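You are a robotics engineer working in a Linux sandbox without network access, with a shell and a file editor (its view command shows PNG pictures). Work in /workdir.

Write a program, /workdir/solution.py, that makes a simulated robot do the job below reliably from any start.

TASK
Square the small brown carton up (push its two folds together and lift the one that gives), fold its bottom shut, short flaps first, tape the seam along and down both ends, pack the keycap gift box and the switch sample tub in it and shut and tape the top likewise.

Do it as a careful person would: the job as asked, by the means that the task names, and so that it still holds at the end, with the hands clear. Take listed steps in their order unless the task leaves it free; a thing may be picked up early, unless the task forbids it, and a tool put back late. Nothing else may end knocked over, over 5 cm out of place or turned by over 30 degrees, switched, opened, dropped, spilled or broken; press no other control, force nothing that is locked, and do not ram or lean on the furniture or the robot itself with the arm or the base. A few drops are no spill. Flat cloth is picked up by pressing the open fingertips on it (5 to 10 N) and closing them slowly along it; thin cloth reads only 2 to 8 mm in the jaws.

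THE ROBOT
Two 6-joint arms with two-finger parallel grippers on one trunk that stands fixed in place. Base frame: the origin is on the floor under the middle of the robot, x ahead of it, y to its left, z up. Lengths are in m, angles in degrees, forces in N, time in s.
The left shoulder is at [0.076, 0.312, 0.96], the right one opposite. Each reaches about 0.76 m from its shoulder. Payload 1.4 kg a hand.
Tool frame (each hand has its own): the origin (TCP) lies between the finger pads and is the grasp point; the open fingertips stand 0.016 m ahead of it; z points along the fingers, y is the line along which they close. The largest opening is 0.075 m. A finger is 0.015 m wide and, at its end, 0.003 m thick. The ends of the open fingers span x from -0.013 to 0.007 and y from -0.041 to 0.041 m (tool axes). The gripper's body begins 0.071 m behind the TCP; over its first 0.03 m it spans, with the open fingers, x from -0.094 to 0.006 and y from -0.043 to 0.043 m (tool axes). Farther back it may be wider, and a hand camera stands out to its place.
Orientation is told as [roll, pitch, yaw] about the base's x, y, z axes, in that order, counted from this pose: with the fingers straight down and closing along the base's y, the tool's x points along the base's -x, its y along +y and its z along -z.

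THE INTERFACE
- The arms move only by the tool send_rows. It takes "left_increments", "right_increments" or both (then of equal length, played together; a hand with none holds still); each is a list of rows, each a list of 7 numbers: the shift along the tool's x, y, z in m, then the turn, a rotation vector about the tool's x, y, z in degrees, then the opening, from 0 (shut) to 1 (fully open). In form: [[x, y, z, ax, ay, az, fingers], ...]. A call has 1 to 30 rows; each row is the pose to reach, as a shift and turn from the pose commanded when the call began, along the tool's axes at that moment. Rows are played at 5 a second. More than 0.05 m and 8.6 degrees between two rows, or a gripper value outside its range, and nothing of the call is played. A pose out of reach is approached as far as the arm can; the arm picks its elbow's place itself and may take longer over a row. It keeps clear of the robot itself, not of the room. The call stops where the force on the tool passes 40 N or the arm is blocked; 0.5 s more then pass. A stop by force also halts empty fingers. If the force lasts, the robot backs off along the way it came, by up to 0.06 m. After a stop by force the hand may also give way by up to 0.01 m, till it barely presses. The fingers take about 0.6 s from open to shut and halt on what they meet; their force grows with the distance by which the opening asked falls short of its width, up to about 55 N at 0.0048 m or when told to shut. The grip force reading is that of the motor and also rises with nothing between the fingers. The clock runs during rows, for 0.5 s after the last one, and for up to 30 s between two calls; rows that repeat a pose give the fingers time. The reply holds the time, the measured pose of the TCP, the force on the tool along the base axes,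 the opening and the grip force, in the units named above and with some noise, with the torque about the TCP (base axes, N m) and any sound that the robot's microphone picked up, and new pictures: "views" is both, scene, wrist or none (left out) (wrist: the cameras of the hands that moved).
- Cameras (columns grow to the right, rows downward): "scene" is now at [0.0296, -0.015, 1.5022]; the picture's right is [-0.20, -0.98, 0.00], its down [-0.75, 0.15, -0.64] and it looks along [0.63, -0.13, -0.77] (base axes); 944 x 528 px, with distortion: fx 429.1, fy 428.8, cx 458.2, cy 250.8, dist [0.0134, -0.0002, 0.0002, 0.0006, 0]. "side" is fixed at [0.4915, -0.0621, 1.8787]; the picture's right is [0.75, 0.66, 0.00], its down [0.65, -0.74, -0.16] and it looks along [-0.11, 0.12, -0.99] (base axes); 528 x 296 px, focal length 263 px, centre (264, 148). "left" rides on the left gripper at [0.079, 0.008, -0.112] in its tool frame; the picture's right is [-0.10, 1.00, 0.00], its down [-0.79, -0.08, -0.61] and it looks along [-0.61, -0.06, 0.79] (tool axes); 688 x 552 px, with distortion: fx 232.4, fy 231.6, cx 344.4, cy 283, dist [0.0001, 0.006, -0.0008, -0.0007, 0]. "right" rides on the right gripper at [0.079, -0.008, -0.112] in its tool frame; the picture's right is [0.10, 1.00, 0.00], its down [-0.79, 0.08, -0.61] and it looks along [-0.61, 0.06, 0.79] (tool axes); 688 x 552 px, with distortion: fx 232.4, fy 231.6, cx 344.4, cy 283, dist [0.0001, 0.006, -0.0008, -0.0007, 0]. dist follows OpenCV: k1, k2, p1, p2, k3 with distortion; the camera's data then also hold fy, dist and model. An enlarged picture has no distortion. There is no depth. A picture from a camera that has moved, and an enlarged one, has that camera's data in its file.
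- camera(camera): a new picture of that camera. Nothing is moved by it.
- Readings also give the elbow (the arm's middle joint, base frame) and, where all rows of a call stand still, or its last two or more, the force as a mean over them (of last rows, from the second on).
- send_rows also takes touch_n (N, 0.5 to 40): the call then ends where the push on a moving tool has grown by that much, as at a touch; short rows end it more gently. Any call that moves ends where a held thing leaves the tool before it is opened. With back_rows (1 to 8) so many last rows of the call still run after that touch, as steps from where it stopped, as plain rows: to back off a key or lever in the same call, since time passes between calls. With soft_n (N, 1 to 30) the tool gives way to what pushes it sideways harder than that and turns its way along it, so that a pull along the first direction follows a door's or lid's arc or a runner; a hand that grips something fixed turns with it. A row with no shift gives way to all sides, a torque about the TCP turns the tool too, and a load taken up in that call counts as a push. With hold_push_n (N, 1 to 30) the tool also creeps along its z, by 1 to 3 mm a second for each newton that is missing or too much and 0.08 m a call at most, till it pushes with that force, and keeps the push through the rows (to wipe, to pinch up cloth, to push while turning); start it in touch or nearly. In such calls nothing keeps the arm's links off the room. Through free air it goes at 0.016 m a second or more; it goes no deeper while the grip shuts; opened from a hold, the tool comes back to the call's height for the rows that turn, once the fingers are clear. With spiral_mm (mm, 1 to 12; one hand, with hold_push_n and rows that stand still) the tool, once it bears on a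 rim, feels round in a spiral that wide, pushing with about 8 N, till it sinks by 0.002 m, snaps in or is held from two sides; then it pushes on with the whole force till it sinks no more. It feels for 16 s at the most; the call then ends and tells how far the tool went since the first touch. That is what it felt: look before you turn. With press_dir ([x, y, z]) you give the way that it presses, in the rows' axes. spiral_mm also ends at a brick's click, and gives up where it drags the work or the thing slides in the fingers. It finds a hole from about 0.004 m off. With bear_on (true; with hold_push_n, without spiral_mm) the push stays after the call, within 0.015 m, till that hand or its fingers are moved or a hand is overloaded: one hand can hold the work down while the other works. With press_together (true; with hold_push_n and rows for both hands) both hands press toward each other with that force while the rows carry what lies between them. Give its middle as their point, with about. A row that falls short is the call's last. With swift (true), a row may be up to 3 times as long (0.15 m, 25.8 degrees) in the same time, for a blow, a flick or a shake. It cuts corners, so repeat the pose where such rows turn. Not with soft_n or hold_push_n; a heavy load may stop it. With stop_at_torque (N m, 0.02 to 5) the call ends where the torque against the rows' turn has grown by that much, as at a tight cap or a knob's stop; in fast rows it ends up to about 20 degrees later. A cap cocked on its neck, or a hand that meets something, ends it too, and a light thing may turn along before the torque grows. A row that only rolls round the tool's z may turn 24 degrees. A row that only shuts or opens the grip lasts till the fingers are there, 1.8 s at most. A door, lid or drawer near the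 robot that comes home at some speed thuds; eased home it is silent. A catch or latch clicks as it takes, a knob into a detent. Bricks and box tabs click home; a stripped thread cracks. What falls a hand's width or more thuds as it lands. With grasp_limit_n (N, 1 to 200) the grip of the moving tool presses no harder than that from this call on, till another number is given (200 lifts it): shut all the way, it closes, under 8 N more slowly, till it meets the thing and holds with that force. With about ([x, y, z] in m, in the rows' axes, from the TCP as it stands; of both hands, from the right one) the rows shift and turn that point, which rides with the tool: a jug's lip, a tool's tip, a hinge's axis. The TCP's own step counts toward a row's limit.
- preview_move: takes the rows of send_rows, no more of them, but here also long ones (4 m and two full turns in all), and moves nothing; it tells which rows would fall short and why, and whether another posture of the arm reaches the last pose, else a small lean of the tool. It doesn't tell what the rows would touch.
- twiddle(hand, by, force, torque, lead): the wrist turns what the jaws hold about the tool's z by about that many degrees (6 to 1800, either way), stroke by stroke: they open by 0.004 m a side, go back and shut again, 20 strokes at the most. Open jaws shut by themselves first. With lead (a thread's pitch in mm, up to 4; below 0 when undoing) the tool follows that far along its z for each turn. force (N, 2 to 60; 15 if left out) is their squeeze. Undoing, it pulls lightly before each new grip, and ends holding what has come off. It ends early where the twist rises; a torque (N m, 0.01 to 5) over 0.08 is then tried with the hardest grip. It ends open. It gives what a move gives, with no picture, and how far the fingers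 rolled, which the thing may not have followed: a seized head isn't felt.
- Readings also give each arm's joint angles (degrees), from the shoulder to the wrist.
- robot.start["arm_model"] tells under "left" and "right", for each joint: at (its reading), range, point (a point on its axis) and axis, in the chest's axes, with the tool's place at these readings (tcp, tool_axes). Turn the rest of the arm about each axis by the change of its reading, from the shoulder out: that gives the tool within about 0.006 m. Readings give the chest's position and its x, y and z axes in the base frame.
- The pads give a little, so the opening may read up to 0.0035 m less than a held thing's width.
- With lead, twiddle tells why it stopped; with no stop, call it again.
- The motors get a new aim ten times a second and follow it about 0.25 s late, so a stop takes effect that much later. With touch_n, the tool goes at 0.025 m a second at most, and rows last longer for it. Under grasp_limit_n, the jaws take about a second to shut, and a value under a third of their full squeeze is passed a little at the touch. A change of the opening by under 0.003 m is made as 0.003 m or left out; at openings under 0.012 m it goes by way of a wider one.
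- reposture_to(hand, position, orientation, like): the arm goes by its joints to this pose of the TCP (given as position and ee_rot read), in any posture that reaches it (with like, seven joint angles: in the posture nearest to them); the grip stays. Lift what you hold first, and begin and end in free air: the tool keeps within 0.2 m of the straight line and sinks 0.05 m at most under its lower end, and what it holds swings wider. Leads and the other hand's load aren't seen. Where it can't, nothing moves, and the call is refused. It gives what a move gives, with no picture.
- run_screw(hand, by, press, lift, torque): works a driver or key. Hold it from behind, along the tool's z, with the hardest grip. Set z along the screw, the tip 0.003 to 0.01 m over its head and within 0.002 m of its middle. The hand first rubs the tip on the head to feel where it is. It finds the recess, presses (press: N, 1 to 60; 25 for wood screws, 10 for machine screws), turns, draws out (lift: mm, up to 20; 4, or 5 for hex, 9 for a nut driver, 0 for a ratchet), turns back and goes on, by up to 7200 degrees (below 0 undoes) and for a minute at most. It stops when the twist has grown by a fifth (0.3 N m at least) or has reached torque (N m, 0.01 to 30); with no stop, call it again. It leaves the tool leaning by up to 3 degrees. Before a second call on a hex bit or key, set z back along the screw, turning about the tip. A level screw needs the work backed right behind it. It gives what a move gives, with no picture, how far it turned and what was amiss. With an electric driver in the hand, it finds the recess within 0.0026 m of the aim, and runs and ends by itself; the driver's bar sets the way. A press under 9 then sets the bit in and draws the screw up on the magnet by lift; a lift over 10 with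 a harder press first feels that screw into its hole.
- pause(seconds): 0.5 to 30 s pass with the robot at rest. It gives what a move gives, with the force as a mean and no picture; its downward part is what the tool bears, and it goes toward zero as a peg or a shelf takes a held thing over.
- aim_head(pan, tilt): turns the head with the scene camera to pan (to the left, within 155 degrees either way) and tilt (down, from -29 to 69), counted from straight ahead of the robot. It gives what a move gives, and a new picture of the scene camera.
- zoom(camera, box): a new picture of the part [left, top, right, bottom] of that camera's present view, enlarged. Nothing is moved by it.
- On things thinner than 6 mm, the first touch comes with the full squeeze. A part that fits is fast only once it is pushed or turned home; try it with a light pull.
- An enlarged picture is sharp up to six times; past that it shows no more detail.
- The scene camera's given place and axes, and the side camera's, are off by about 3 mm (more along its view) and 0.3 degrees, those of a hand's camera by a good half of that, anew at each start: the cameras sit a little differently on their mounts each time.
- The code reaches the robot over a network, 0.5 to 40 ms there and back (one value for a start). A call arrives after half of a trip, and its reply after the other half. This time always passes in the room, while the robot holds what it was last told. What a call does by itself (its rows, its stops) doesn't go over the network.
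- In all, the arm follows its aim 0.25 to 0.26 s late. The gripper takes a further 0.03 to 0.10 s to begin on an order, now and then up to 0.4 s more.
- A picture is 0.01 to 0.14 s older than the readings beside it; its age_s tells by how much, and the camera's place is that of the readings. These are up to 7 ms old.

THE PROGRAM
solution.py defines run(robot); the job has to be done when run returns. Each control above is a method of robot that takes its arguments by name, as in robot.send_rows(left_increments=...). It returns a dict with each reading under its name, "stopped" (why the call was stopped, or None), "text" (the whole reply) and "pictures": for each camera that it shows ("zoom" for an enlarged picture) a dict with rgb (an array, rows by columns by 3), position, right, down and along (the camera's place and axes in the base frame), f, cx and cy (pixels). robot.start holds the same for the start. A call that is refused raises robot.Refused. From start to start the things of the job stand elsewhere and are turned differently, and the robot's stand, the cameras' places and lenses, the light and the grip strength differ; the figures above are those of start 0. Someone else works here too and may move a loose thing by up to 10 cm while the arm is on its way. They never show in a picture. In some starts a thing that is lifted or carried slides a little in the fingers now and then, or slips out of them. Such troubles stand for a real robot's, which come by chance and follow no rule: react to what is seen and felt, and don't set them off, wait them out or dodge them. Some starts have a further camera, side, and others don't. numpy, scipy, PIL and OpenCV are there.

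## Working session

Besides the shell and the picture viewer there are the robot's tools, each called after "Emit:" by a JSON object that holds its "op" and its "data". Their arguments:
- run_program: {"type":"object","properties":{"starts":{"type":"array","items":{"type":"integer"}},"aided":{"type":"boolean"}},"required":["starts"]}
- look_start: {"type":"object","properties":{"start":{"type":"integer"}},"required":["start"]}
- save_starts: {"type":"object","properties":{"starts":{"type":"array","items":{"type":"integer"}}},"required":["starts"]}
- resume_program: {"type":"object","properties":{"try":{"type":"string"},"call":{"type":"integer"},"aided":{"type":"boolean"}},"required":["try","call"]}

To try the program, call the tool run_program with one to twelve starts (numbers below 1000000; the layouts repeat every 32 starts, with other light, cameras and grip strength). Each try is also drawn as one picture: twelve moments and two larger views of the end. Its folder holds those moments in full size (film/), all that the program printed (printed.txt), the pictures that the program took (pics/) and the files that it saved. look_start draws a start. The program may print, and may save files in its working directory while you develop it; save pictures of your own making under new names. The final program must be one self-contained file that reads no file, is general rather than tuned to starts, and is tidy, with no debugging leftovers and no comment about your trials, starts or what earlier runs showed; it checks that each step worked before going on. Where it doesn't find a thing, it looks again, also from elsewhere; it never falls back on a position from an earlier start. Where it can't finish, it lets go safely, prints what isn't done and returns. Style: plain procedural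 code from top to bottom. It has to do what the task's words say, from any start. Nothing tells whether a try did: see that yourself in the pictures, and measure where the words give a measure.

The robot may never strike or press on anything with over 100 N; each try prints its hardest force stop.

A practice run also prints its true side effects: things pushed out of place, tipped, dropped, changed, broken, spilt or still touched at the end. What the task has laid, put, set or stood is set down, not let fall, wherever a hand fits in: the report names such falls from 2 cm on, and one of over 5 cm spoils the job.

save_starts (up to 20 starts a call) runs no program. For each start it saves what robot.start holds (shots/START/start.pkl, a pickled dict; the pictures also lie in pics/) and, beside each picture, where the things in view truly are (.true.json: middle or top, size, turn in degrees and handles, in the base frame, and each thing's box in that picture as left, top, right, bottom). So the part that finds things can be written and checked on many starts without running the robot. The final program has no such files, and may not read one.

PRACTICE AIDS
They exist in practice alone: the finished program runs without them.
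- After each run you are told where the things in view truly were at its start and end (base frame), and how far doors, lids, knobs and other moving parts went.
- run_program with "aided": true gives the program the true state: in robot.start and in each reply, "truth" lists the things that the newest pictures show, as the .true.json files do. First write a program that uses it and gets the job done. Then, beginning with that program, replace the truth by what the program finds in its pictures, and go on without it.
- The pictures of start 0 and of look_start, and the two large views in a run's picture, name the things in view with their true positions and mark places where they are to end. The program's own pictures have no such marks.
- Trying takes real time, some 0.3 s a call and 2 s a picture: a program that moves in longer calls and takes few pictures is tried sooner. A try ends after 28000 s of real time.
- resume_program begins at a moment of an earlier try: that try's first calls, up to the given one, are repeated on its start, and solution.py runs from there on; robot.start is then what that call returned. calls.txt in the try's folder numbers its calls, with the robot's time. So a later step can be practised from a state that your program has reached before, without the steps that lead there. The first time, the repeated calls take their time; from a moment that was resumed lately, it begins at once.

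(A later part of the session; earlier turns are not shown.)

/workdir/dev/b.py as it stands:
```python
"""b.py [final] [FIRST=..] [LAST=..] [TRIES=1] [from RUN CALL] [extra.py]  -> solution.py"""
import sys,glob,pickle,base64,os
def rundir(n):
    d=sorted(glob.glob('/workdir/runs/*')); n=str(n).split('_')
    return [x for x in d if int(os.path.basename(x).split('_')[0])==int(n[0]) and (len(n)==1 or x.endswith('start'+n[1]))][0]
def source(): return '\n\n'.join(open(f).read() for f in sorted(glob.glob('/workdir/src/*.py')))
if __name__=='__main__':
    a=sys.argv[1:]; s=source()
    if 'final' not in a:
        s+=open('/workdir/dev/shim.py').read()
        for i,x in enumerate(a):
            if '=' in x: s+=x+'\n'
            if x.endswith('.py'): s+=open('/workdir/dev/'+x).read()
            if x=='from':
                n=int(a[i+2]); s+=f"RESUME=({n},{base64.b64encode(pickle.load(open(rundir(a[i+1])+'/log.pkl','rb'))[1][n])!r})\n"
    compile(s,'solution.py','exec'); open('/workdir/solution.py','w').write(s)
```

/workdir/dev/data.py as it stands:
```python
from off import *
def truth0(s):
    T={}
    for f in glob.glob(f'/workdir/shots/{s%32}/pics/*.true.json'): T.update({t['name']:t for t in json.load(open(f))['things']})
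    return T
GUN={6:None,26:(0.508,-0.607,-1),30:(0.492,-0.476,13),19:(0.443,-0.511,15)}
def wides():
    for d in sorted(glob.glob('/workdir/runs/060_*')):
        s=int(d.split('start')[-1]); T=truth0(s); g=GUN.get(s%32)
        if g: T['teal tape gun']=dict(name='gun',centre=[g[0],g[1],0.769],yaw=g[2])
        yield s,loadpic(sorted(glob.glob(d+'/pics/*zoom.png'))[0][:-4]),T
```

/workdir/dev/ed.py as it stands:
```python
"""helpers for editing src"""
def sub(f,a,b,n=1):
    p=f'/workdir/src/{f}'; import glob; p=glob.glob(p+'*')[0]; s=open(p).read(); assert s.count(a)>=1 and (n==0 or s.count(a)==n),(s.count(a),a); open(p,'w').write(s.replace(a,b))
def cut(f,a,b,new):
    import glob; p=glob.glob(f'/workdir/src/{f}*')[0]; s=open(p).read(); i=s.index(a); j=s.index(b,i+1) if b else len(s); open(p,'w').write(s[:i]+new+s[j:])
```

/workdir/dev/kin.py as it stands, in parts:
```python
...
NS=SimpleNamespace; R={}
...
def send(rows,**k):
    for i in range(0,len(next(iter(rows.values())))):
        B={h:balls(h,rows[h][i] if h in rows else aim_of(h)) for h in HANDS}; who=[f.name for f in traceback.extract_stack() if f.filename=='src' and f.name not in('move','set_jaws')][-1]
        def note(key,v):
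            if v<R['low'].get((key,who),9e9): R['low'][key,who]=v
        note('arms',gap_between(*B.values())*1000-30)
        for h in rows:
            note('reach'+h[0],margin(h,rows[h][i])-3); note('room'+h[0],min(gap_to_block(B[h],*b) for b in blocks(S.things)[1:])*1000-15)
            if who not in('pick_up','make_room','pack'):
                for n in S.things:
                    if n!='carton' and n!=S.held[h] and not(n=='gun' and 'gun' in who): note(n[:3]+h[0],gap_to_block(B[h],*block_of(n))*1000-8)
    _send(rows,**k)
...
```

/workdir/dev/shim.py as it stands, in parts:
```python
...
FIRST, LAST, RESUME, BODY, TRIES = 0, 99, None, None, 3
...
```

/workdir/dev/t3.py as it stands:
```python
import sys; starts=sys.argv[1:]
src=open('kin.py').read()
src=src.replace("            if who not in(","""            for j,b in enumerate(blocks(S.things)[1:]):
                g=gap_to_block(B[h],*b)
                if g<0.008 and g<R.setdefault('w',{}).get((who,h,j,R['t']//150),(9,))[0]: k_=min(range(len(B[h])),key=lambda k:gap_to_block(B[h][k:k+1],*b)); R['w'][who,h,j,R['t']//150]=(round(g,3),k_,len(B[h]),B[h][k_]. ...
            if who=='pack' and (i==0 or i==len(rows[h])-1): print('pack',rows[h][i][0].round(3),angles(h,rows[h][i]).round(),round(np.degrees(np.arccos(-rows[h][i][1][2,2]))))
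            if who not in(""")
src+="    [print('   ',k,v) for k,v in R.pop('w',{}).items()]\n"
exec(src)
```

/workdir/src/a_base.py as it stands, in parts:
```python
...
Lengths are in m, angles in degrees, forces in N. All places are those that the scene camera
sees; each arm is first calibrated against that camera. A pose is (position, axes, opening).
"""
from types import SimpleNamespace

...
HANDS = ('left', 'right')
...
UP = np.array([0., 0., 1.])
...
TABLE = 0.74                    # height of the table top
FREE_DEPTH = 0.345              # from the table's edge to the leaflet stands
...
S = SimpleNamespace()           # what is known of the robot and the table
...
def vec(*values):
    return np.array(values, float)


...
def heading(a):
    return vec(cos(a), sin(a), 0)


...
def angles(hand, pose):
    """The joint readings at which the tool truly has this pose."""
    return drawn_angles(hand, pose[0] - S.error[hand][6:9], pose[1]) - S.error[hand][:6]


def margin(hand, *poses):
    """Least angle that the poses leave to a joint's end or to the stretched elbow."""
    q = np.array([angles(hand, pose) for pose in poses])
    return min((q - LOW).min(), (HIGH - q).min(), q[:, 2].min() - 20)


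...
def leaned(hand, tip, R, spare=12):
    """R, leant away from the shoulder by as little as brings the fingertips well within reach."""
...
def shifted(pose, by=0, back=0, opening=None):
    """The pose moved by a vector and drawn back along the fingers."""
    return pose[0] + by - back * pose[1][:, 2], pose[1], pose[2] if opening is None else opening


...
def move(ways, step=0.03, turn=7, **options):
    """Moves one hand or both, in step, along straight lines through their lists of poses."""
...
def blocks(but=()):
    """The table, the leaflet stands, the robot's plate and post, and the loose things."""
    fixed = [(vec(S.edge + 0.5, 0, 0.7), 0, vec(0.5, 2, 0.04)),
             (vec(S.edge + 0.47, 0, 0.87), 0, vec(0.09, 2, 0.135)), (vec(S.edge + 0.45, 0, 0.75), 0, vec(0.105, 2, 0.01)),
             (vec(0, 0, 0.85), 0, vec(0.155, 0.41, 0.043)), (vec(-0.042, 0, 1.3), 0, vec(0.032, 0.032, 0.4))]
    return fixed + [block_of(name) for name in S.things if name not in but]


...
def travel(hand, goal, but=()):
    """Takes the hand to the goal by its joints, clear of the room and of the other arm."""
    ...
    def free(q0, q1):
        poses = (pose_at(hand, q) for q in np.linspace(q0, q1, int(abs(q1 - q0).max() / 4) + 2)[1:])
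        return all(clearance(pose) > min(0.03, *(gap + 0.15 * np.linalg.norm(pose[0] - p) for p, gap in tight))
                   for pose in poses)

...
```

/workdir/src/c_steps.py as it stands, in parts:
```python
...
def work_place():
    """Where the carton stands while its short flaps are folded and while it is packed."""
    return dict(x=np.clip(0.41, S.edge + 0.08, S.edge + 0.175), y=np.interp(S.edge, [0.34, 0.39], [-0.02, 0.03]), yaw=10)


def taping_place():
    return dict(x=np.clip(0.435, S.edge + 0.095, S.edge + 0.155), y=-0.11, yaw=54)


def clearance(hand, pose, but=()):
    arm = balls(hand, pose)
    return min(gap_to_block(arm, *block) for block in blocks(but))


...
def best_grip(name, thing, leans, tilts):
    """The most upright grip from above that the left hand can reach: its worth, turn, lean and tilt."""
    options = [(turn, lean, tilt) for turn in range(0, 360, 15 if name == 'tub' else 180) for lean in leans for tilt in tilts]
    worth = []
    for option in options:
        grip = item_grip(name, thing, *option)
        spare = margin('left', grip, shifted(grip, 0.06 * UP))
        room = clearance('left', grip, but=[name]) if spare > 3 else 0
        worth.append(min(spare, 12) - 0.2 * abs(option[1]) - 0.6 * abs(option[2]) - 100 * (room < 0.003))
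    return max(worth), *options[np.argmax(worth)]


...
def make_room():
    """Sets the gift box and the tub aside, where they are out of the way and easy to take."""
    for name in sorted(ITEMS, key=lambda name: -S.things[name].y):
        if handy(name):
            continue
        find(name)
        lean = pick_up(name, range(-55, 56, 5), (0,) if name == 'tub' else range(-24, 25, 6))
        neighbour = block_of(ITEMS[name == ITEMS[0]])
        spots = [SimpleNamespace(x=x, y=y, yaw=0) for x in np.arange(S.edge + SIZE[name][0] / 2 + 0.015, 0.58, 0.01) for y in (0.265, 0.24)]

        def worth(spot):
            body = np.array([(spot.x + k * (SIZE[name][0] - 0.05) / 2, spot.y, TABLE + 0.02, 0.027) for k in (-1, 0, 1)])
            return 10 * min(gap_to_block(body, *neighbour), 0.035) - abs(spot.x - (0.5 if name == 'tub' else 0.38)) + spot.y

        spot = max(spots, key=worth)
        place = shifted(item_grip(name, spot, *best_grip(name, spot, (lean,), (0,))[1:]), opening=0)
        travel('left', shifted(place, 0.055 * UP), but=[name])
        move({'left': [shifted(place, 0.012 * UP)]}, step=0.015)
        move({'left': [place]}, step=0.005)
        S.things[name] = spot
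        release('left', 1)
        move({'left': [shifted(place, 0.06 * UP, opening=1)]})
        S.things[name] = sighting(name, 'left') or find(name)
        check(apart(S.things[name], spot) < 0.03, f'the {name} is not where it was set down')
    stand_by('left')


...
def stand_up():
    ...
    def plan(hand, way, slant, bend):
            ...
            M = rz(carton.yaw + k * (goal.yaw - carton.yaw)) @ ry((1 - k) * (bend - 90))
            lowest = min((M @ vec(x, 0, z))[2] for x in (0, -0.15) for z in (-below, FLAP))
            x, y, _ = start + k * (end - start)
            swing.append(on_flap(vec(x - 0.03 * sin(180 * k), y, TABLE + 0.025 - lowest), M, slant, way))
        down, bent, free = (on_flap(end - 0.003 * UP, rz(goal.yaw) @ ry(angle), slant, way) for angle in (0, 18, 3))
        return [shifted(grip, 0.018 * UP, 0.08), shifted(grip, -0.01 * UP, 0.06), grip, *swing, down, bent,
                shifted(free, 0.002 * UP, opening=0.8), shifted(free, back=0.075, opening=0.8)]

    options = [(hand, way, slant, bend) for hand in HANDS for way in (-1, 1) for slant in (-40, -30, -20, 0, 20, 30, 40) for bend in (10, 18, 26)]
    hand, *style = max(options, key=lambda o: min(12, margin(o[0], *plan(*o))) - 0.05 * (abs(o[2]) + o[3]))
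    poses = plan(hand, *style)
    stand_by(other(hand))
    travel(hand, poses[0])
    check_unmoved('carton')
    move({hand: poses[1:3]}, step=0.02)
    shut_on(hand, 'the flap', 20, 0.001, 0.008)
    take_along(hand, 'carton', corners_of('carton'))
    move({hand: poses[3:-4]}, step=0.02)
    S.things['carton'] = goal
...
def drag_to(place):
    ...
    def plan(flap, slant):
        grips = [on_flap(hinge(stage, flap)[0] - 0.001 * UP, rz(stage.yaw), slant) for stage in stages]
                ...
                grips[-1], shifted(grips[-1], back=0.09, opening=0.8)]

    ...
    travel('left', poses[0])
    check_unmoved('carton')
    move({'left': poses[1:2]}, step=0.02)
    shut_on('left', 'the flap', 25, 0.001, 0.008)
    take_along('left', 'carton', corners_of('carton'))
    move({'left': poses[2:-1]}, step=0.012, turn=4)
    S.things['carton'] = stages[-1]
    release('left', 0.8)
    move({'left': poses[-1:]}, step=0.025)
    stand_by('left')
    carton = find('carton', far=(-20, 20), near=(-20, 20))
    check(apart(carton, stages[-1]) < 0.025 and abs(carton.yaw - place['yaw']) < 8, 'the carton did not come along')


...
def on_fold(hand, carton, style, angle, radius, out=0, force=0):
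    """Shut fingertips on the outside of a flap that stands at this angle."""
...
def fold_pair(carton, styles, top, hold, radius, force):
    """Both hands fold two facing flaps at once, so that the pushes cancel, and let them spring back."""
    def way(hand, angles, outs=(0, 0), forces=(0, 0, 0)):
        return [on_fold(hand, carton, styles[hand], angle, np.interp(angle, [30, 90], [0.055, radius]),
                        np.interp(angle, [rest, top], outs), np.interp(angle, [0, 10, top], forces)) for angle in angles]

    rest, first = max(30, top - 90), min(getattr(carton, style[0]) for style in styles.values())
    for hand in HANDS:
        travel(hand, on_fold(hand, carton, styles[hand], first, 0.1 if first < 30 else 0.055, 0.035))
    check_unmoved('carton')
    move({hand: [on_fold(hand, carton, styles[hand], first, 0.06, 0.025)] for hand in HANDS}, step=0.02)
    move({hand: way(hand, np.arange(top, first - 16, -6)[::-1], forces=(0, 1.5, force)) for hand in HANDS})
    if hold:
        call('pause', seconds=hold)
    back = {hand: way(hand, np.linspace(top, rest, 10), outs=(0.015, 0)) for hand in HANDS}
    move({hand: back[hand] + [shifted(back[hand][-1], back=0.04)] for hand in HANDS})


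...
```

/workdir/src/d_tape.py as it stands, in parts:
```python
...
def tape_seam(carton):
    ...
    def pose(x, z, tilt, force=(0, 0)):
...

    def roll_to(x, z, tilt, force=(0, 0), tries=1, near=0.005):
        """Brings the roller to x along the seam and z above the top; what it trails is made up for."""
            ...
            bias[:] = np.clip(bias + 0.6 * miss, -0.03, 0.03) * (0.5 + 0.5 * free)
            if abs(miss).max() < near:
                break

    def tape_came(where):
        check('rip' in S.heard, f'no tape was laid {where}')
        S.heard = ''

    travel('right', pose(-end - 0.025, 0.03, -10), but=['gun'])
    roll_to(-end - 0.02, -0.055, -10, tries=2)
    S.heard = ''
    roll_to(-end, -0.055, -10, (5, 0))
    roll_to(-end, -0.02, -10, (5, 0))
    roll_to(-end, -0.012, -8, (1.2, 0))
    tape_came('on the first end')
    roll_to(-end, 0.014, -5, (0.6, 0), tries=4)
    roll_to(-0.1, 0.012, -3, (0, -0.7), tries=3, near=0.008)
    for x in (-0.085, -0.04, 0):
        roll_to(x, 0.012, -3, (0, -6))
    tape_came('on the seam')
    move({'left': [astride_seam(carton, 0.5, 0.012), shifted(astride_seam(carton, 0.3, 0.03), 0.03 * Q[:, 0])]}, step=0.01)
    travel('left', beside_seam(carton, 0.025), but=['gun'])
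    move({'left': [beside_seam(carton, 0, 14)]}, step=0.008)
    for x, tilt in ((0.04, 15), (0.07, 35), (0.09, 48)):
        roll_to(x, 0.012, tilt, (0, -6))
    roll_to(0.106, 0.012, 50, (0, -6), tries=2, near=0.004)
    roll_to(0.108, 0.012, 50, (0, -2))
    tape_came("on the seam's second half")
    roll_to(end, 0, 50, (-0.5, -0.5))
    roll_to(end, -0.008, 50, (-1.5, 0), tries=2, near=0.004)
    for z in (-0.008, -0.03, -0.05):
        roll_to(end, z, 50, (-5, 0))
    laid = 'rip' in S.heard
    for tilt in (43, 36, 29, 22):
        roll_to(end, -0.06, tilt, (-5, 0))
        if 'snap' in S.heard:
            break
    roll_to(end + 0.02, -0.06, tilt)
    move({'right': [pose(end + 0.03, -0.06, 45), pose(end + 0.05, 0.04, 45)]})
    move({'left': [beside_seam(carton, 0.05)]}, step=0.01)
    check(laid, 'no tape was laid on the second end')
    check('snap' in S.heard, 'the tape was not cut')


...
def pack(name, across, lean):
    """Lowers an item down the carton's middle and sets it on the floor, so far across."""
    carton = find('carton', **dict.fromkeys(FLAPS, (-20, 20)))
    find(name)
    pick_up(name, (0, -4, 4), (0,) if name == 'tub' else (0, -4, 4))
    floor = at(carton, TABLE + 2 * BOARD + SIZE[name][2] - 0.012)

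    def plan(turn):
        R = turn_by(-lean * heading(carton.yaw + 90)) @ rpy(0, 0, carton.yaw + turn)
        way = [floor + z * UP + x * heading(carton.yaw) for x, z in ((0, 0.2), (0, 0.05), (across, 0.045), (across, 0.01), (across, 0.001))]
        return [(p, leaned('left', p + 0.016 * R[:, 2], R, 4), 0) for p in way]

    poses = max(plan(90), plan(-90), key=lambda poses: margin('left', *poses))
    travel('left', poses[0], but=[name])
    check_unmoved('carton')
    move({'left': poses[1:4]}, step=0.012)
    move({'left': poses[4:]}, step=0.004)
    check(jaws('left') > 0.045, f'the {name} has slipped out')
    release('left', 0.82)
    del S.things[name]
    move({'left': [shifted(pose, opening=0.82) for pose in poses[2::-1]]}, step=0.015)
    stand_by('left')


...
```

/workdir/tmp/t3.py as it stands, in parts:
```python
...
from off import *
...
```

View /workdir/tmp/m.jpg

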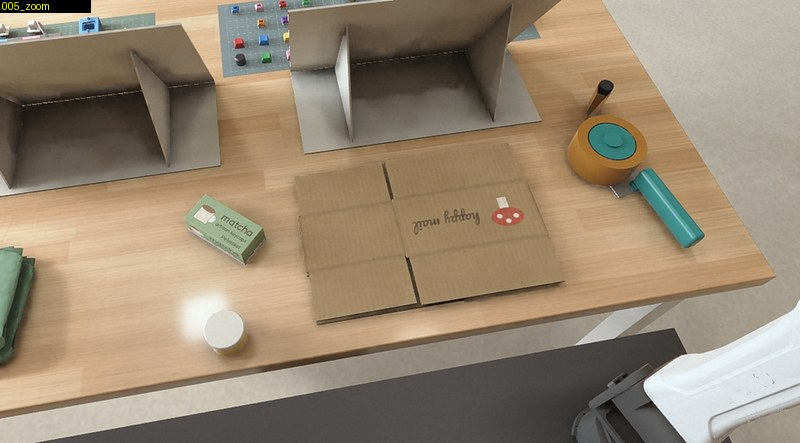

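```bash
cd /workdir/dev; python3 - <<'E'
from data import *
s,p,T=[w for w in wides() if w[0]==14][0]; k=p['rgb'].shape[1]/800
for name,foot,top in (('fin1',(352,141),(346,26)),('fin2',(497,120),(509,8)),('fin3',(169,166),(132,52))):
    f=onz(p,np.array(foot)*k,0.745); d=ray(p,np.array(top)*k); t=p['position']+d*(f[1]-p['position'][1])/d[1]; print(name,f.round(3),t.round(3))
from ed import *
sub('a',"(vec(S.edge + 0.47, 0, 0.87), 0, vec(0.09, 2, 0.135)), (vec(S.edge + 0.45, 0, 0.75), 0, vec(0.105, 2, 0.01)),","(vec(S.edge + 0.47, 0, 0.985), 0, vec(0.09, 2, 0.02)), (vec(S.edge + 0.49, 0, 0.87), 0, vec(0.09, 2, 0.13)),\n             (vec(S.edge + 0.45, 0, 0.75), 0, vec(0.105, 2, 0.01)),")
sub('a',"vec(0.032, 0.032, 0.4)","vec(0.027, 0.027, 0.4)")
sub('c',"return dict(x=np.clip(0.435, S.edge + 0.095, S.edge + 0.155), y=-0.11, yaw=54)","room = 0.18 if S.things['carton'].sealed else 0.16\n    return dict(x=np.clip(0.44, S.edge + 0.095, S.edge + room), y=-0.11, yaw=54)")
cut('d',"    travel('right', pose(-end - 0.025","    roll_to(-0.1, 0.012",'''    travel('right', pose(-end - 0.012, 0.03, 8), but=['gun'])
    roll_to(-end - 0.012, 0.02, 5)
    roll_to(-end - 0.012, -0.055, 2, tries=2)
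    S.heard = ''
    roll_to(-end, -0.055, 0, (5, 0))
    roll_to(-end, -0.02, 0, (5, 0))
    roll_to(-end, -0.012, 0, (1.2, 0))
    tape_came('on the first end')
    roll_to(-end, 0.014, 0, (0.6, 0), tries=4)
''')
sub('d',"0.012, -3,","0.012, 0,",2)
sub('d',"""    roll_to(end + 0.02, -0.06, tilt)
    move({'right': [pose(end + 0.03, -0.06, 45), pose(end + 0.05, 0.04, 45)]})""","""    roll_to(end + 0.015, -0.058, tilt)
    move({'right': [pose(end + 0.018, -0.04, 40), pose(end + 0.018, 0.05, 35)]}, step=0.015)""")
sub('d',"roll_to(end, -0.06, tilt, (-5, 0))","roll_to(end, -0.058, tilt, (-5, 0))")
sub('d',"""    for z in (-0.008, -0.03, -0.05):
        roll_to(end, z, 50, (-5, 0))""","""    for z, tilt in ((-0.008, 50), (-0.03, 50), (-0.048, 47)):
        roll_to(end, z, tilt, (-5, 0))""")
sub('d',"for tilt in (43, 36, 29, 22)","for tilt in (41, 35, 29, 22)")
cut('c',"    options = [(hand, way, slant, bend)","    poses = plan(hand, *style)",'''    def worth(hand, way, slant, bend):
        poses = plan(hand, way, slant, bend)
        spare = min(12, margin(hand, *poses))
        room = min(clearance(hand, pose, but=S.things) for pose in poses[:4]) if spare > 0 else 0
        return spare + 1000 * min(room, 0.02) - 0.05 * (abs(slant) + bend)

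    hand, *style = max(itertools.product(HANDS, (-1, 1), (-40, -30, -20, 0, 20, 30, 40), (10, 18, 26, 34, 42)), key=lambda o: worth(*o))
''')
sub('a',"from types import","import itertools\nfrom types import")
sub('d',"((0, 0.2), (0, 0.05)","((0, 0.19), (0, 0.12), (0, 0.05)")
sub('d',"leaned('left', p + 0.016 * R[:, 2], R, 4)","leaned('left', p + 0.016 * R[:, 2], R, 10)")
sub('d',"poses[1:4]","poses[1:-1]"); sub('d',"poses[4:]","poses[-1:]"); sub('d',"poses[2::-1]","poses[-3::-1]")
sub('c',"y=np.interp(S.edge, [0.34, 0.39], [-0.02, 0.03])","y=-0.02")
E
sed -i "s/if who not in('pick_up','make_room','pack'):/if who not in('pick_up','make_room','pack','release'):/; s/note('arms',gap_between(\*B.values())\*1000-30)/note('arms',gap_between(*B.values())*1000-20)/; s/blocks(S.things)\[1:\])\*1000-15/blocks(S.things)[1:])*1000-8/" kin.py; python3 kin.py 18 3 0 7 30;  python3 t3.py 7 | grep ^pack
```

```text
fin1 [ 0.585 -0.121  0.745] [ 0.646 -0.121  0.941]
fin2 [ 0.587 -0.379  0.745] [ 0.662 -0.379  0.924]
fin3 [0.586 0.186 0.745] [0.65  0.186 0.937]
18 0.28 t291 
    7 FAIL the right hand cannot reach ['shut_and_tape', 'lay_gun_down', 'travel', 'send', 'check']
3 0.23 t586 2:gifl@crack_open=-2 3:rooml@stand_up=-8 11:rooml@pick_up=-11 14:roomr@roll_to=-23 14:roomr@tape_seam=-4
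0 0.33 t620
7 0.38 t149 
    4 FAIL the right hand cannot reach ['fold_short_flaps', 'fold_pair', 'move', 'send', 'check'] 4:reachr@fold_pair=-7
30 0.23 t604 1:rooml@pick_up=-6 1:rooml@make_room=-24 1:rooml@release=-11 2:gifl@crack_open=-3 3:arms@stand_up=-7 3:rooml@stand_up=-9 11:rooml@pick_up=-12 14:roomr@roll_to=-23 14:roomr@tape_seam=-4
```

```bash
cd /workdir/dev; python3 - <<'E'
from ed import *
cut('a','    fixed = [(vec(S.edge + 0.5, 0, 0.7)','    return fixed','''    fixed = [(vec(S.edge + x + 0.5, 0, (low + high) / 2), 0, vec(0.5, 2, (high - low) / 2)) for x, low, high in
             ((0, 0.66, TABLE), (FREE_DEPTH, TABLE, 0.8), (0.37, 0.8, 0.87), (0.395, 0.87, 0.965), (0.38, 0.965, 1.005))]
    fixed += [(vec(0, 0, 0.85), 0, vec(0.155, 0.41, 0.043)), (vec(-0.042, 0, 1.3), 0, vec(0.027, 0.027, 0.4))]
''')
sub('a',"""        return all(clearance(pose) > min(0.03, *(gap + 0.15 * np.linalg.norm(pose[0] - p) for p, gap in tight))
                   for pose in poses)""","""        return all(clearance(pose) > min(0.03, *(gap + 0.15 * np.linalg.norm(pose[0] - p) for p, gap in tight))
                   and margin(hand, pose) > -1 for pose in poses)""")
sub('c',"""        spare = margin('left', grip, shifted(grip, 0.06 * UP))
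        room = clearance('left', grip, but=[name]) if spare > 3 else 0
        worth.append(min(spare, 12) - 0.2 * abs(option[1]) - 0.6 * abs(option[2]) - 100 * (room < 0.003))""",
"""        poses = grip, shifted(grip, 0.06 * UP)
        spare = margin('left', *poses)
        room = min(clearance('left', pose, but=[name]) for pose in poses) if spare > 3 else 0
        worth.append(min(spare, 12) - 0.2 * abs(option[1]) - 0.6 * abs(option[2]) - 100 * (room < 0.004))""")
sub('c',"0.015, 0.58, 0.01)","0.015, min(0.58, S.edge + 0.25), 0.01)")
E
cat > t4.py <<'E'
import sys; sys.argv=['kin','99']
exec(open('kin.py').read().split('for s in map')[0])
S.error={h:np.zeros(14) for h in HANDS}
for sealed in (0,1):
  for x,y,yaw in ((0.41,-0.02,10),(0.465,-0.02,10),(0.465,-0.02,0),(0.465,0,0),(0.45,0,0)):
    c=NS(x=x,y=y,yaw=yaw,shear=90,lying=False,sealed=sealed,far=0,left=0,near=0,right=0)
    for h in HANDS:
        P=[on_fold(h,c,(h,0,(34,32,17),(0,0,0),0),a,r,o) for a,r,o in ((0,0.1,0.035),(0,0.055,0),(45,0.055,0),(90,0.05,0),(120,0.05,0),(152,0.05,0))]
        w=min(P,key=lambda p:margin(h,p)); print(sealed,x,y,yaw,h,[round(margin(h,p)) for p in P],angles(h,w).round(),[round(np.degrees(np.arcsin(p[1][:,2]@heading(yaw)))) for p in P])
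E
python3 t4.py; python3 t3.py 3 | grep -v ^pack | cut -c1-170
```

```text
0 0.41 -0.02 10 left [21, 34, 37, 44, 41, 38] [ 18.   7.  88.  67.  60. -58.] [0, 0, 0, 0, 0, 0]
0 0.41 -0.02 10 right [6, 9, 17, 25, 27, 29] [  8.  21.  70.  82.  54. -93.] [6, 0, 0, 0, 0, 0]
0 0.465 -0.02 10 left [16, 28, 31, 37, 33, 30] [ 15.  20.  72.  72.  60. -61.] [0, 0, 0, 0, 0, 0]
0 0.465 -0.02 10 right [6, 6, 6, 15, 18, 19] [  7.  31.  57.  82.  54. -94.] [10, 3, 0, 0, 0, 0]
0 0.465 -0.02 0 left [7, 16, 20, 28, 26, 24] [ 13.  30.  58.  81.  57. -74.] [2, 0, 0, 0, 0, 0]
0 0.465 -0.02 0 right [6, 14, 19, 27, 27, 26] [  7.  27.  62.  82.  56. -81.] [3, 0, 0, 0, 0, 0]
0 0.465 0 0 left [6, 15, 20, 27, 26, 25] [ 10.  29.  60.  82.  56. -78.] [2, 0, 0, 0, 0, 0]
0 0.465 0 0 right [6, 15, 20, 27, 26, 25] [ 10.  29.  60.  82.  56. -78.] [2, 0, 0, 0, 0, 0]
0 0.45 0 0 left [6, 18, 23, 30, 29, 28] [ 11.  26.  63.  82.  56. -77.] [1, 0, 0, 0, 0, 0]
0 0.45 0 0 right [6, 18, 23, 30, 29, 28] [ 11.  26.  63.  82.  56. -77.] [1, 0, 0, 0, 0, 0]
1 0.41 -0.02 10 left [38, 50, 54, 60, 56, 52] [ 18.   8. 105.  50.  60. -58.] [0, 0, 0, 0, 0, 0]
1 0.41 -0.02 10 right [12, 26, 33, 40, 42, 43] [  9.  28.  77.  76.  56. -92.] [0, 0, 0, 0, 0, 0]
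1 0.465 -0.02 10 left [33, 45, 47, 52, 48, 44] [ 15.  19.  90.  55.  60. -61.] [0, 0, 0, 0, 0, 0]
1 0.465 -0.02 10 right [6, 17, 23, 31, 33, 34] [  7.  40.  58.  82.  56. -93.] [2, 0, 0, 0, 0, 0]
1 0.465 -0.02 0 left [21, 33, 37, 43, 41, 38] [ 13.  30.  74.  67.  57. -74.] [0, 0, 0, 0, 0, 0]
1 0.465 -0.02 0 right [18, 30, 35, 42, 41, 40] [  8.  29.  75.  70.  56. -81.] [0, 0, 0, 0, 0, 0]
1 0.465 0 0 left [19, 32, 36, 43, 41, 39] [ 10.  30.  75.  69.  57. -77.] [0, 0, 0, 0, 0, 0]
1 0.465 0 0 right [19, 32, 36, 43, 41, 39] [ 10.  30.  75.  69.  57. -77.] [0, 0, 0, 0, 0, 0]
1 0.45 0 0 left [21, 34, 39, 45, 44, 42] [ 11.  26.  80.  67.  57. -77.] [0, 0, 0, 0, 0, 0]
1 0.45 0 0 right [21, 34, 39, 45, 44, 42] [ 11.  26.  80.  67.  57. -77.] [0, 0, 0, 0, 0, 0]
3 0.23 t390 2:gifl@crack_open=-2 3:rooml@stand_up=-8 
    11 FAIL cannot convert float NaN to integer ['pack_tub', 'pack', 'move']
    ('stand_up', 'left', 0, 0.0) (np.float64(-0.0), 29, 45, [0.58, -0.053, 0.755, 0.0], [0.442, -0.049, 0.954])<string>:40: RuntimeWarning: invalid value encountered in arccos
```

```bash
cd /workdir/dev; python3 - <<'E'
from ed import *
sub('c',"""    back = {hand: way(hand, np.linspace(top, rest, 10), outs=(0.015, 0)) for hand in HANDS}
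    move({hand: back[hand] + [shifted(back[hand][-1], back=0.04)] for hand in HANDS})""","""    move({hand: way(hand, np.linspace(top, rest, 10), outs=(0.015, 0)) + [on_fold(hand, carton, styles[hand], rest, 0.065, 0.045)]
          for hand in HANDS})""")
E
python3 b.py LAST=5 TRIES=1; (python3 kin.py > ../tmp/kin.txt 2>&1 &)
```

```text
(no output)
```

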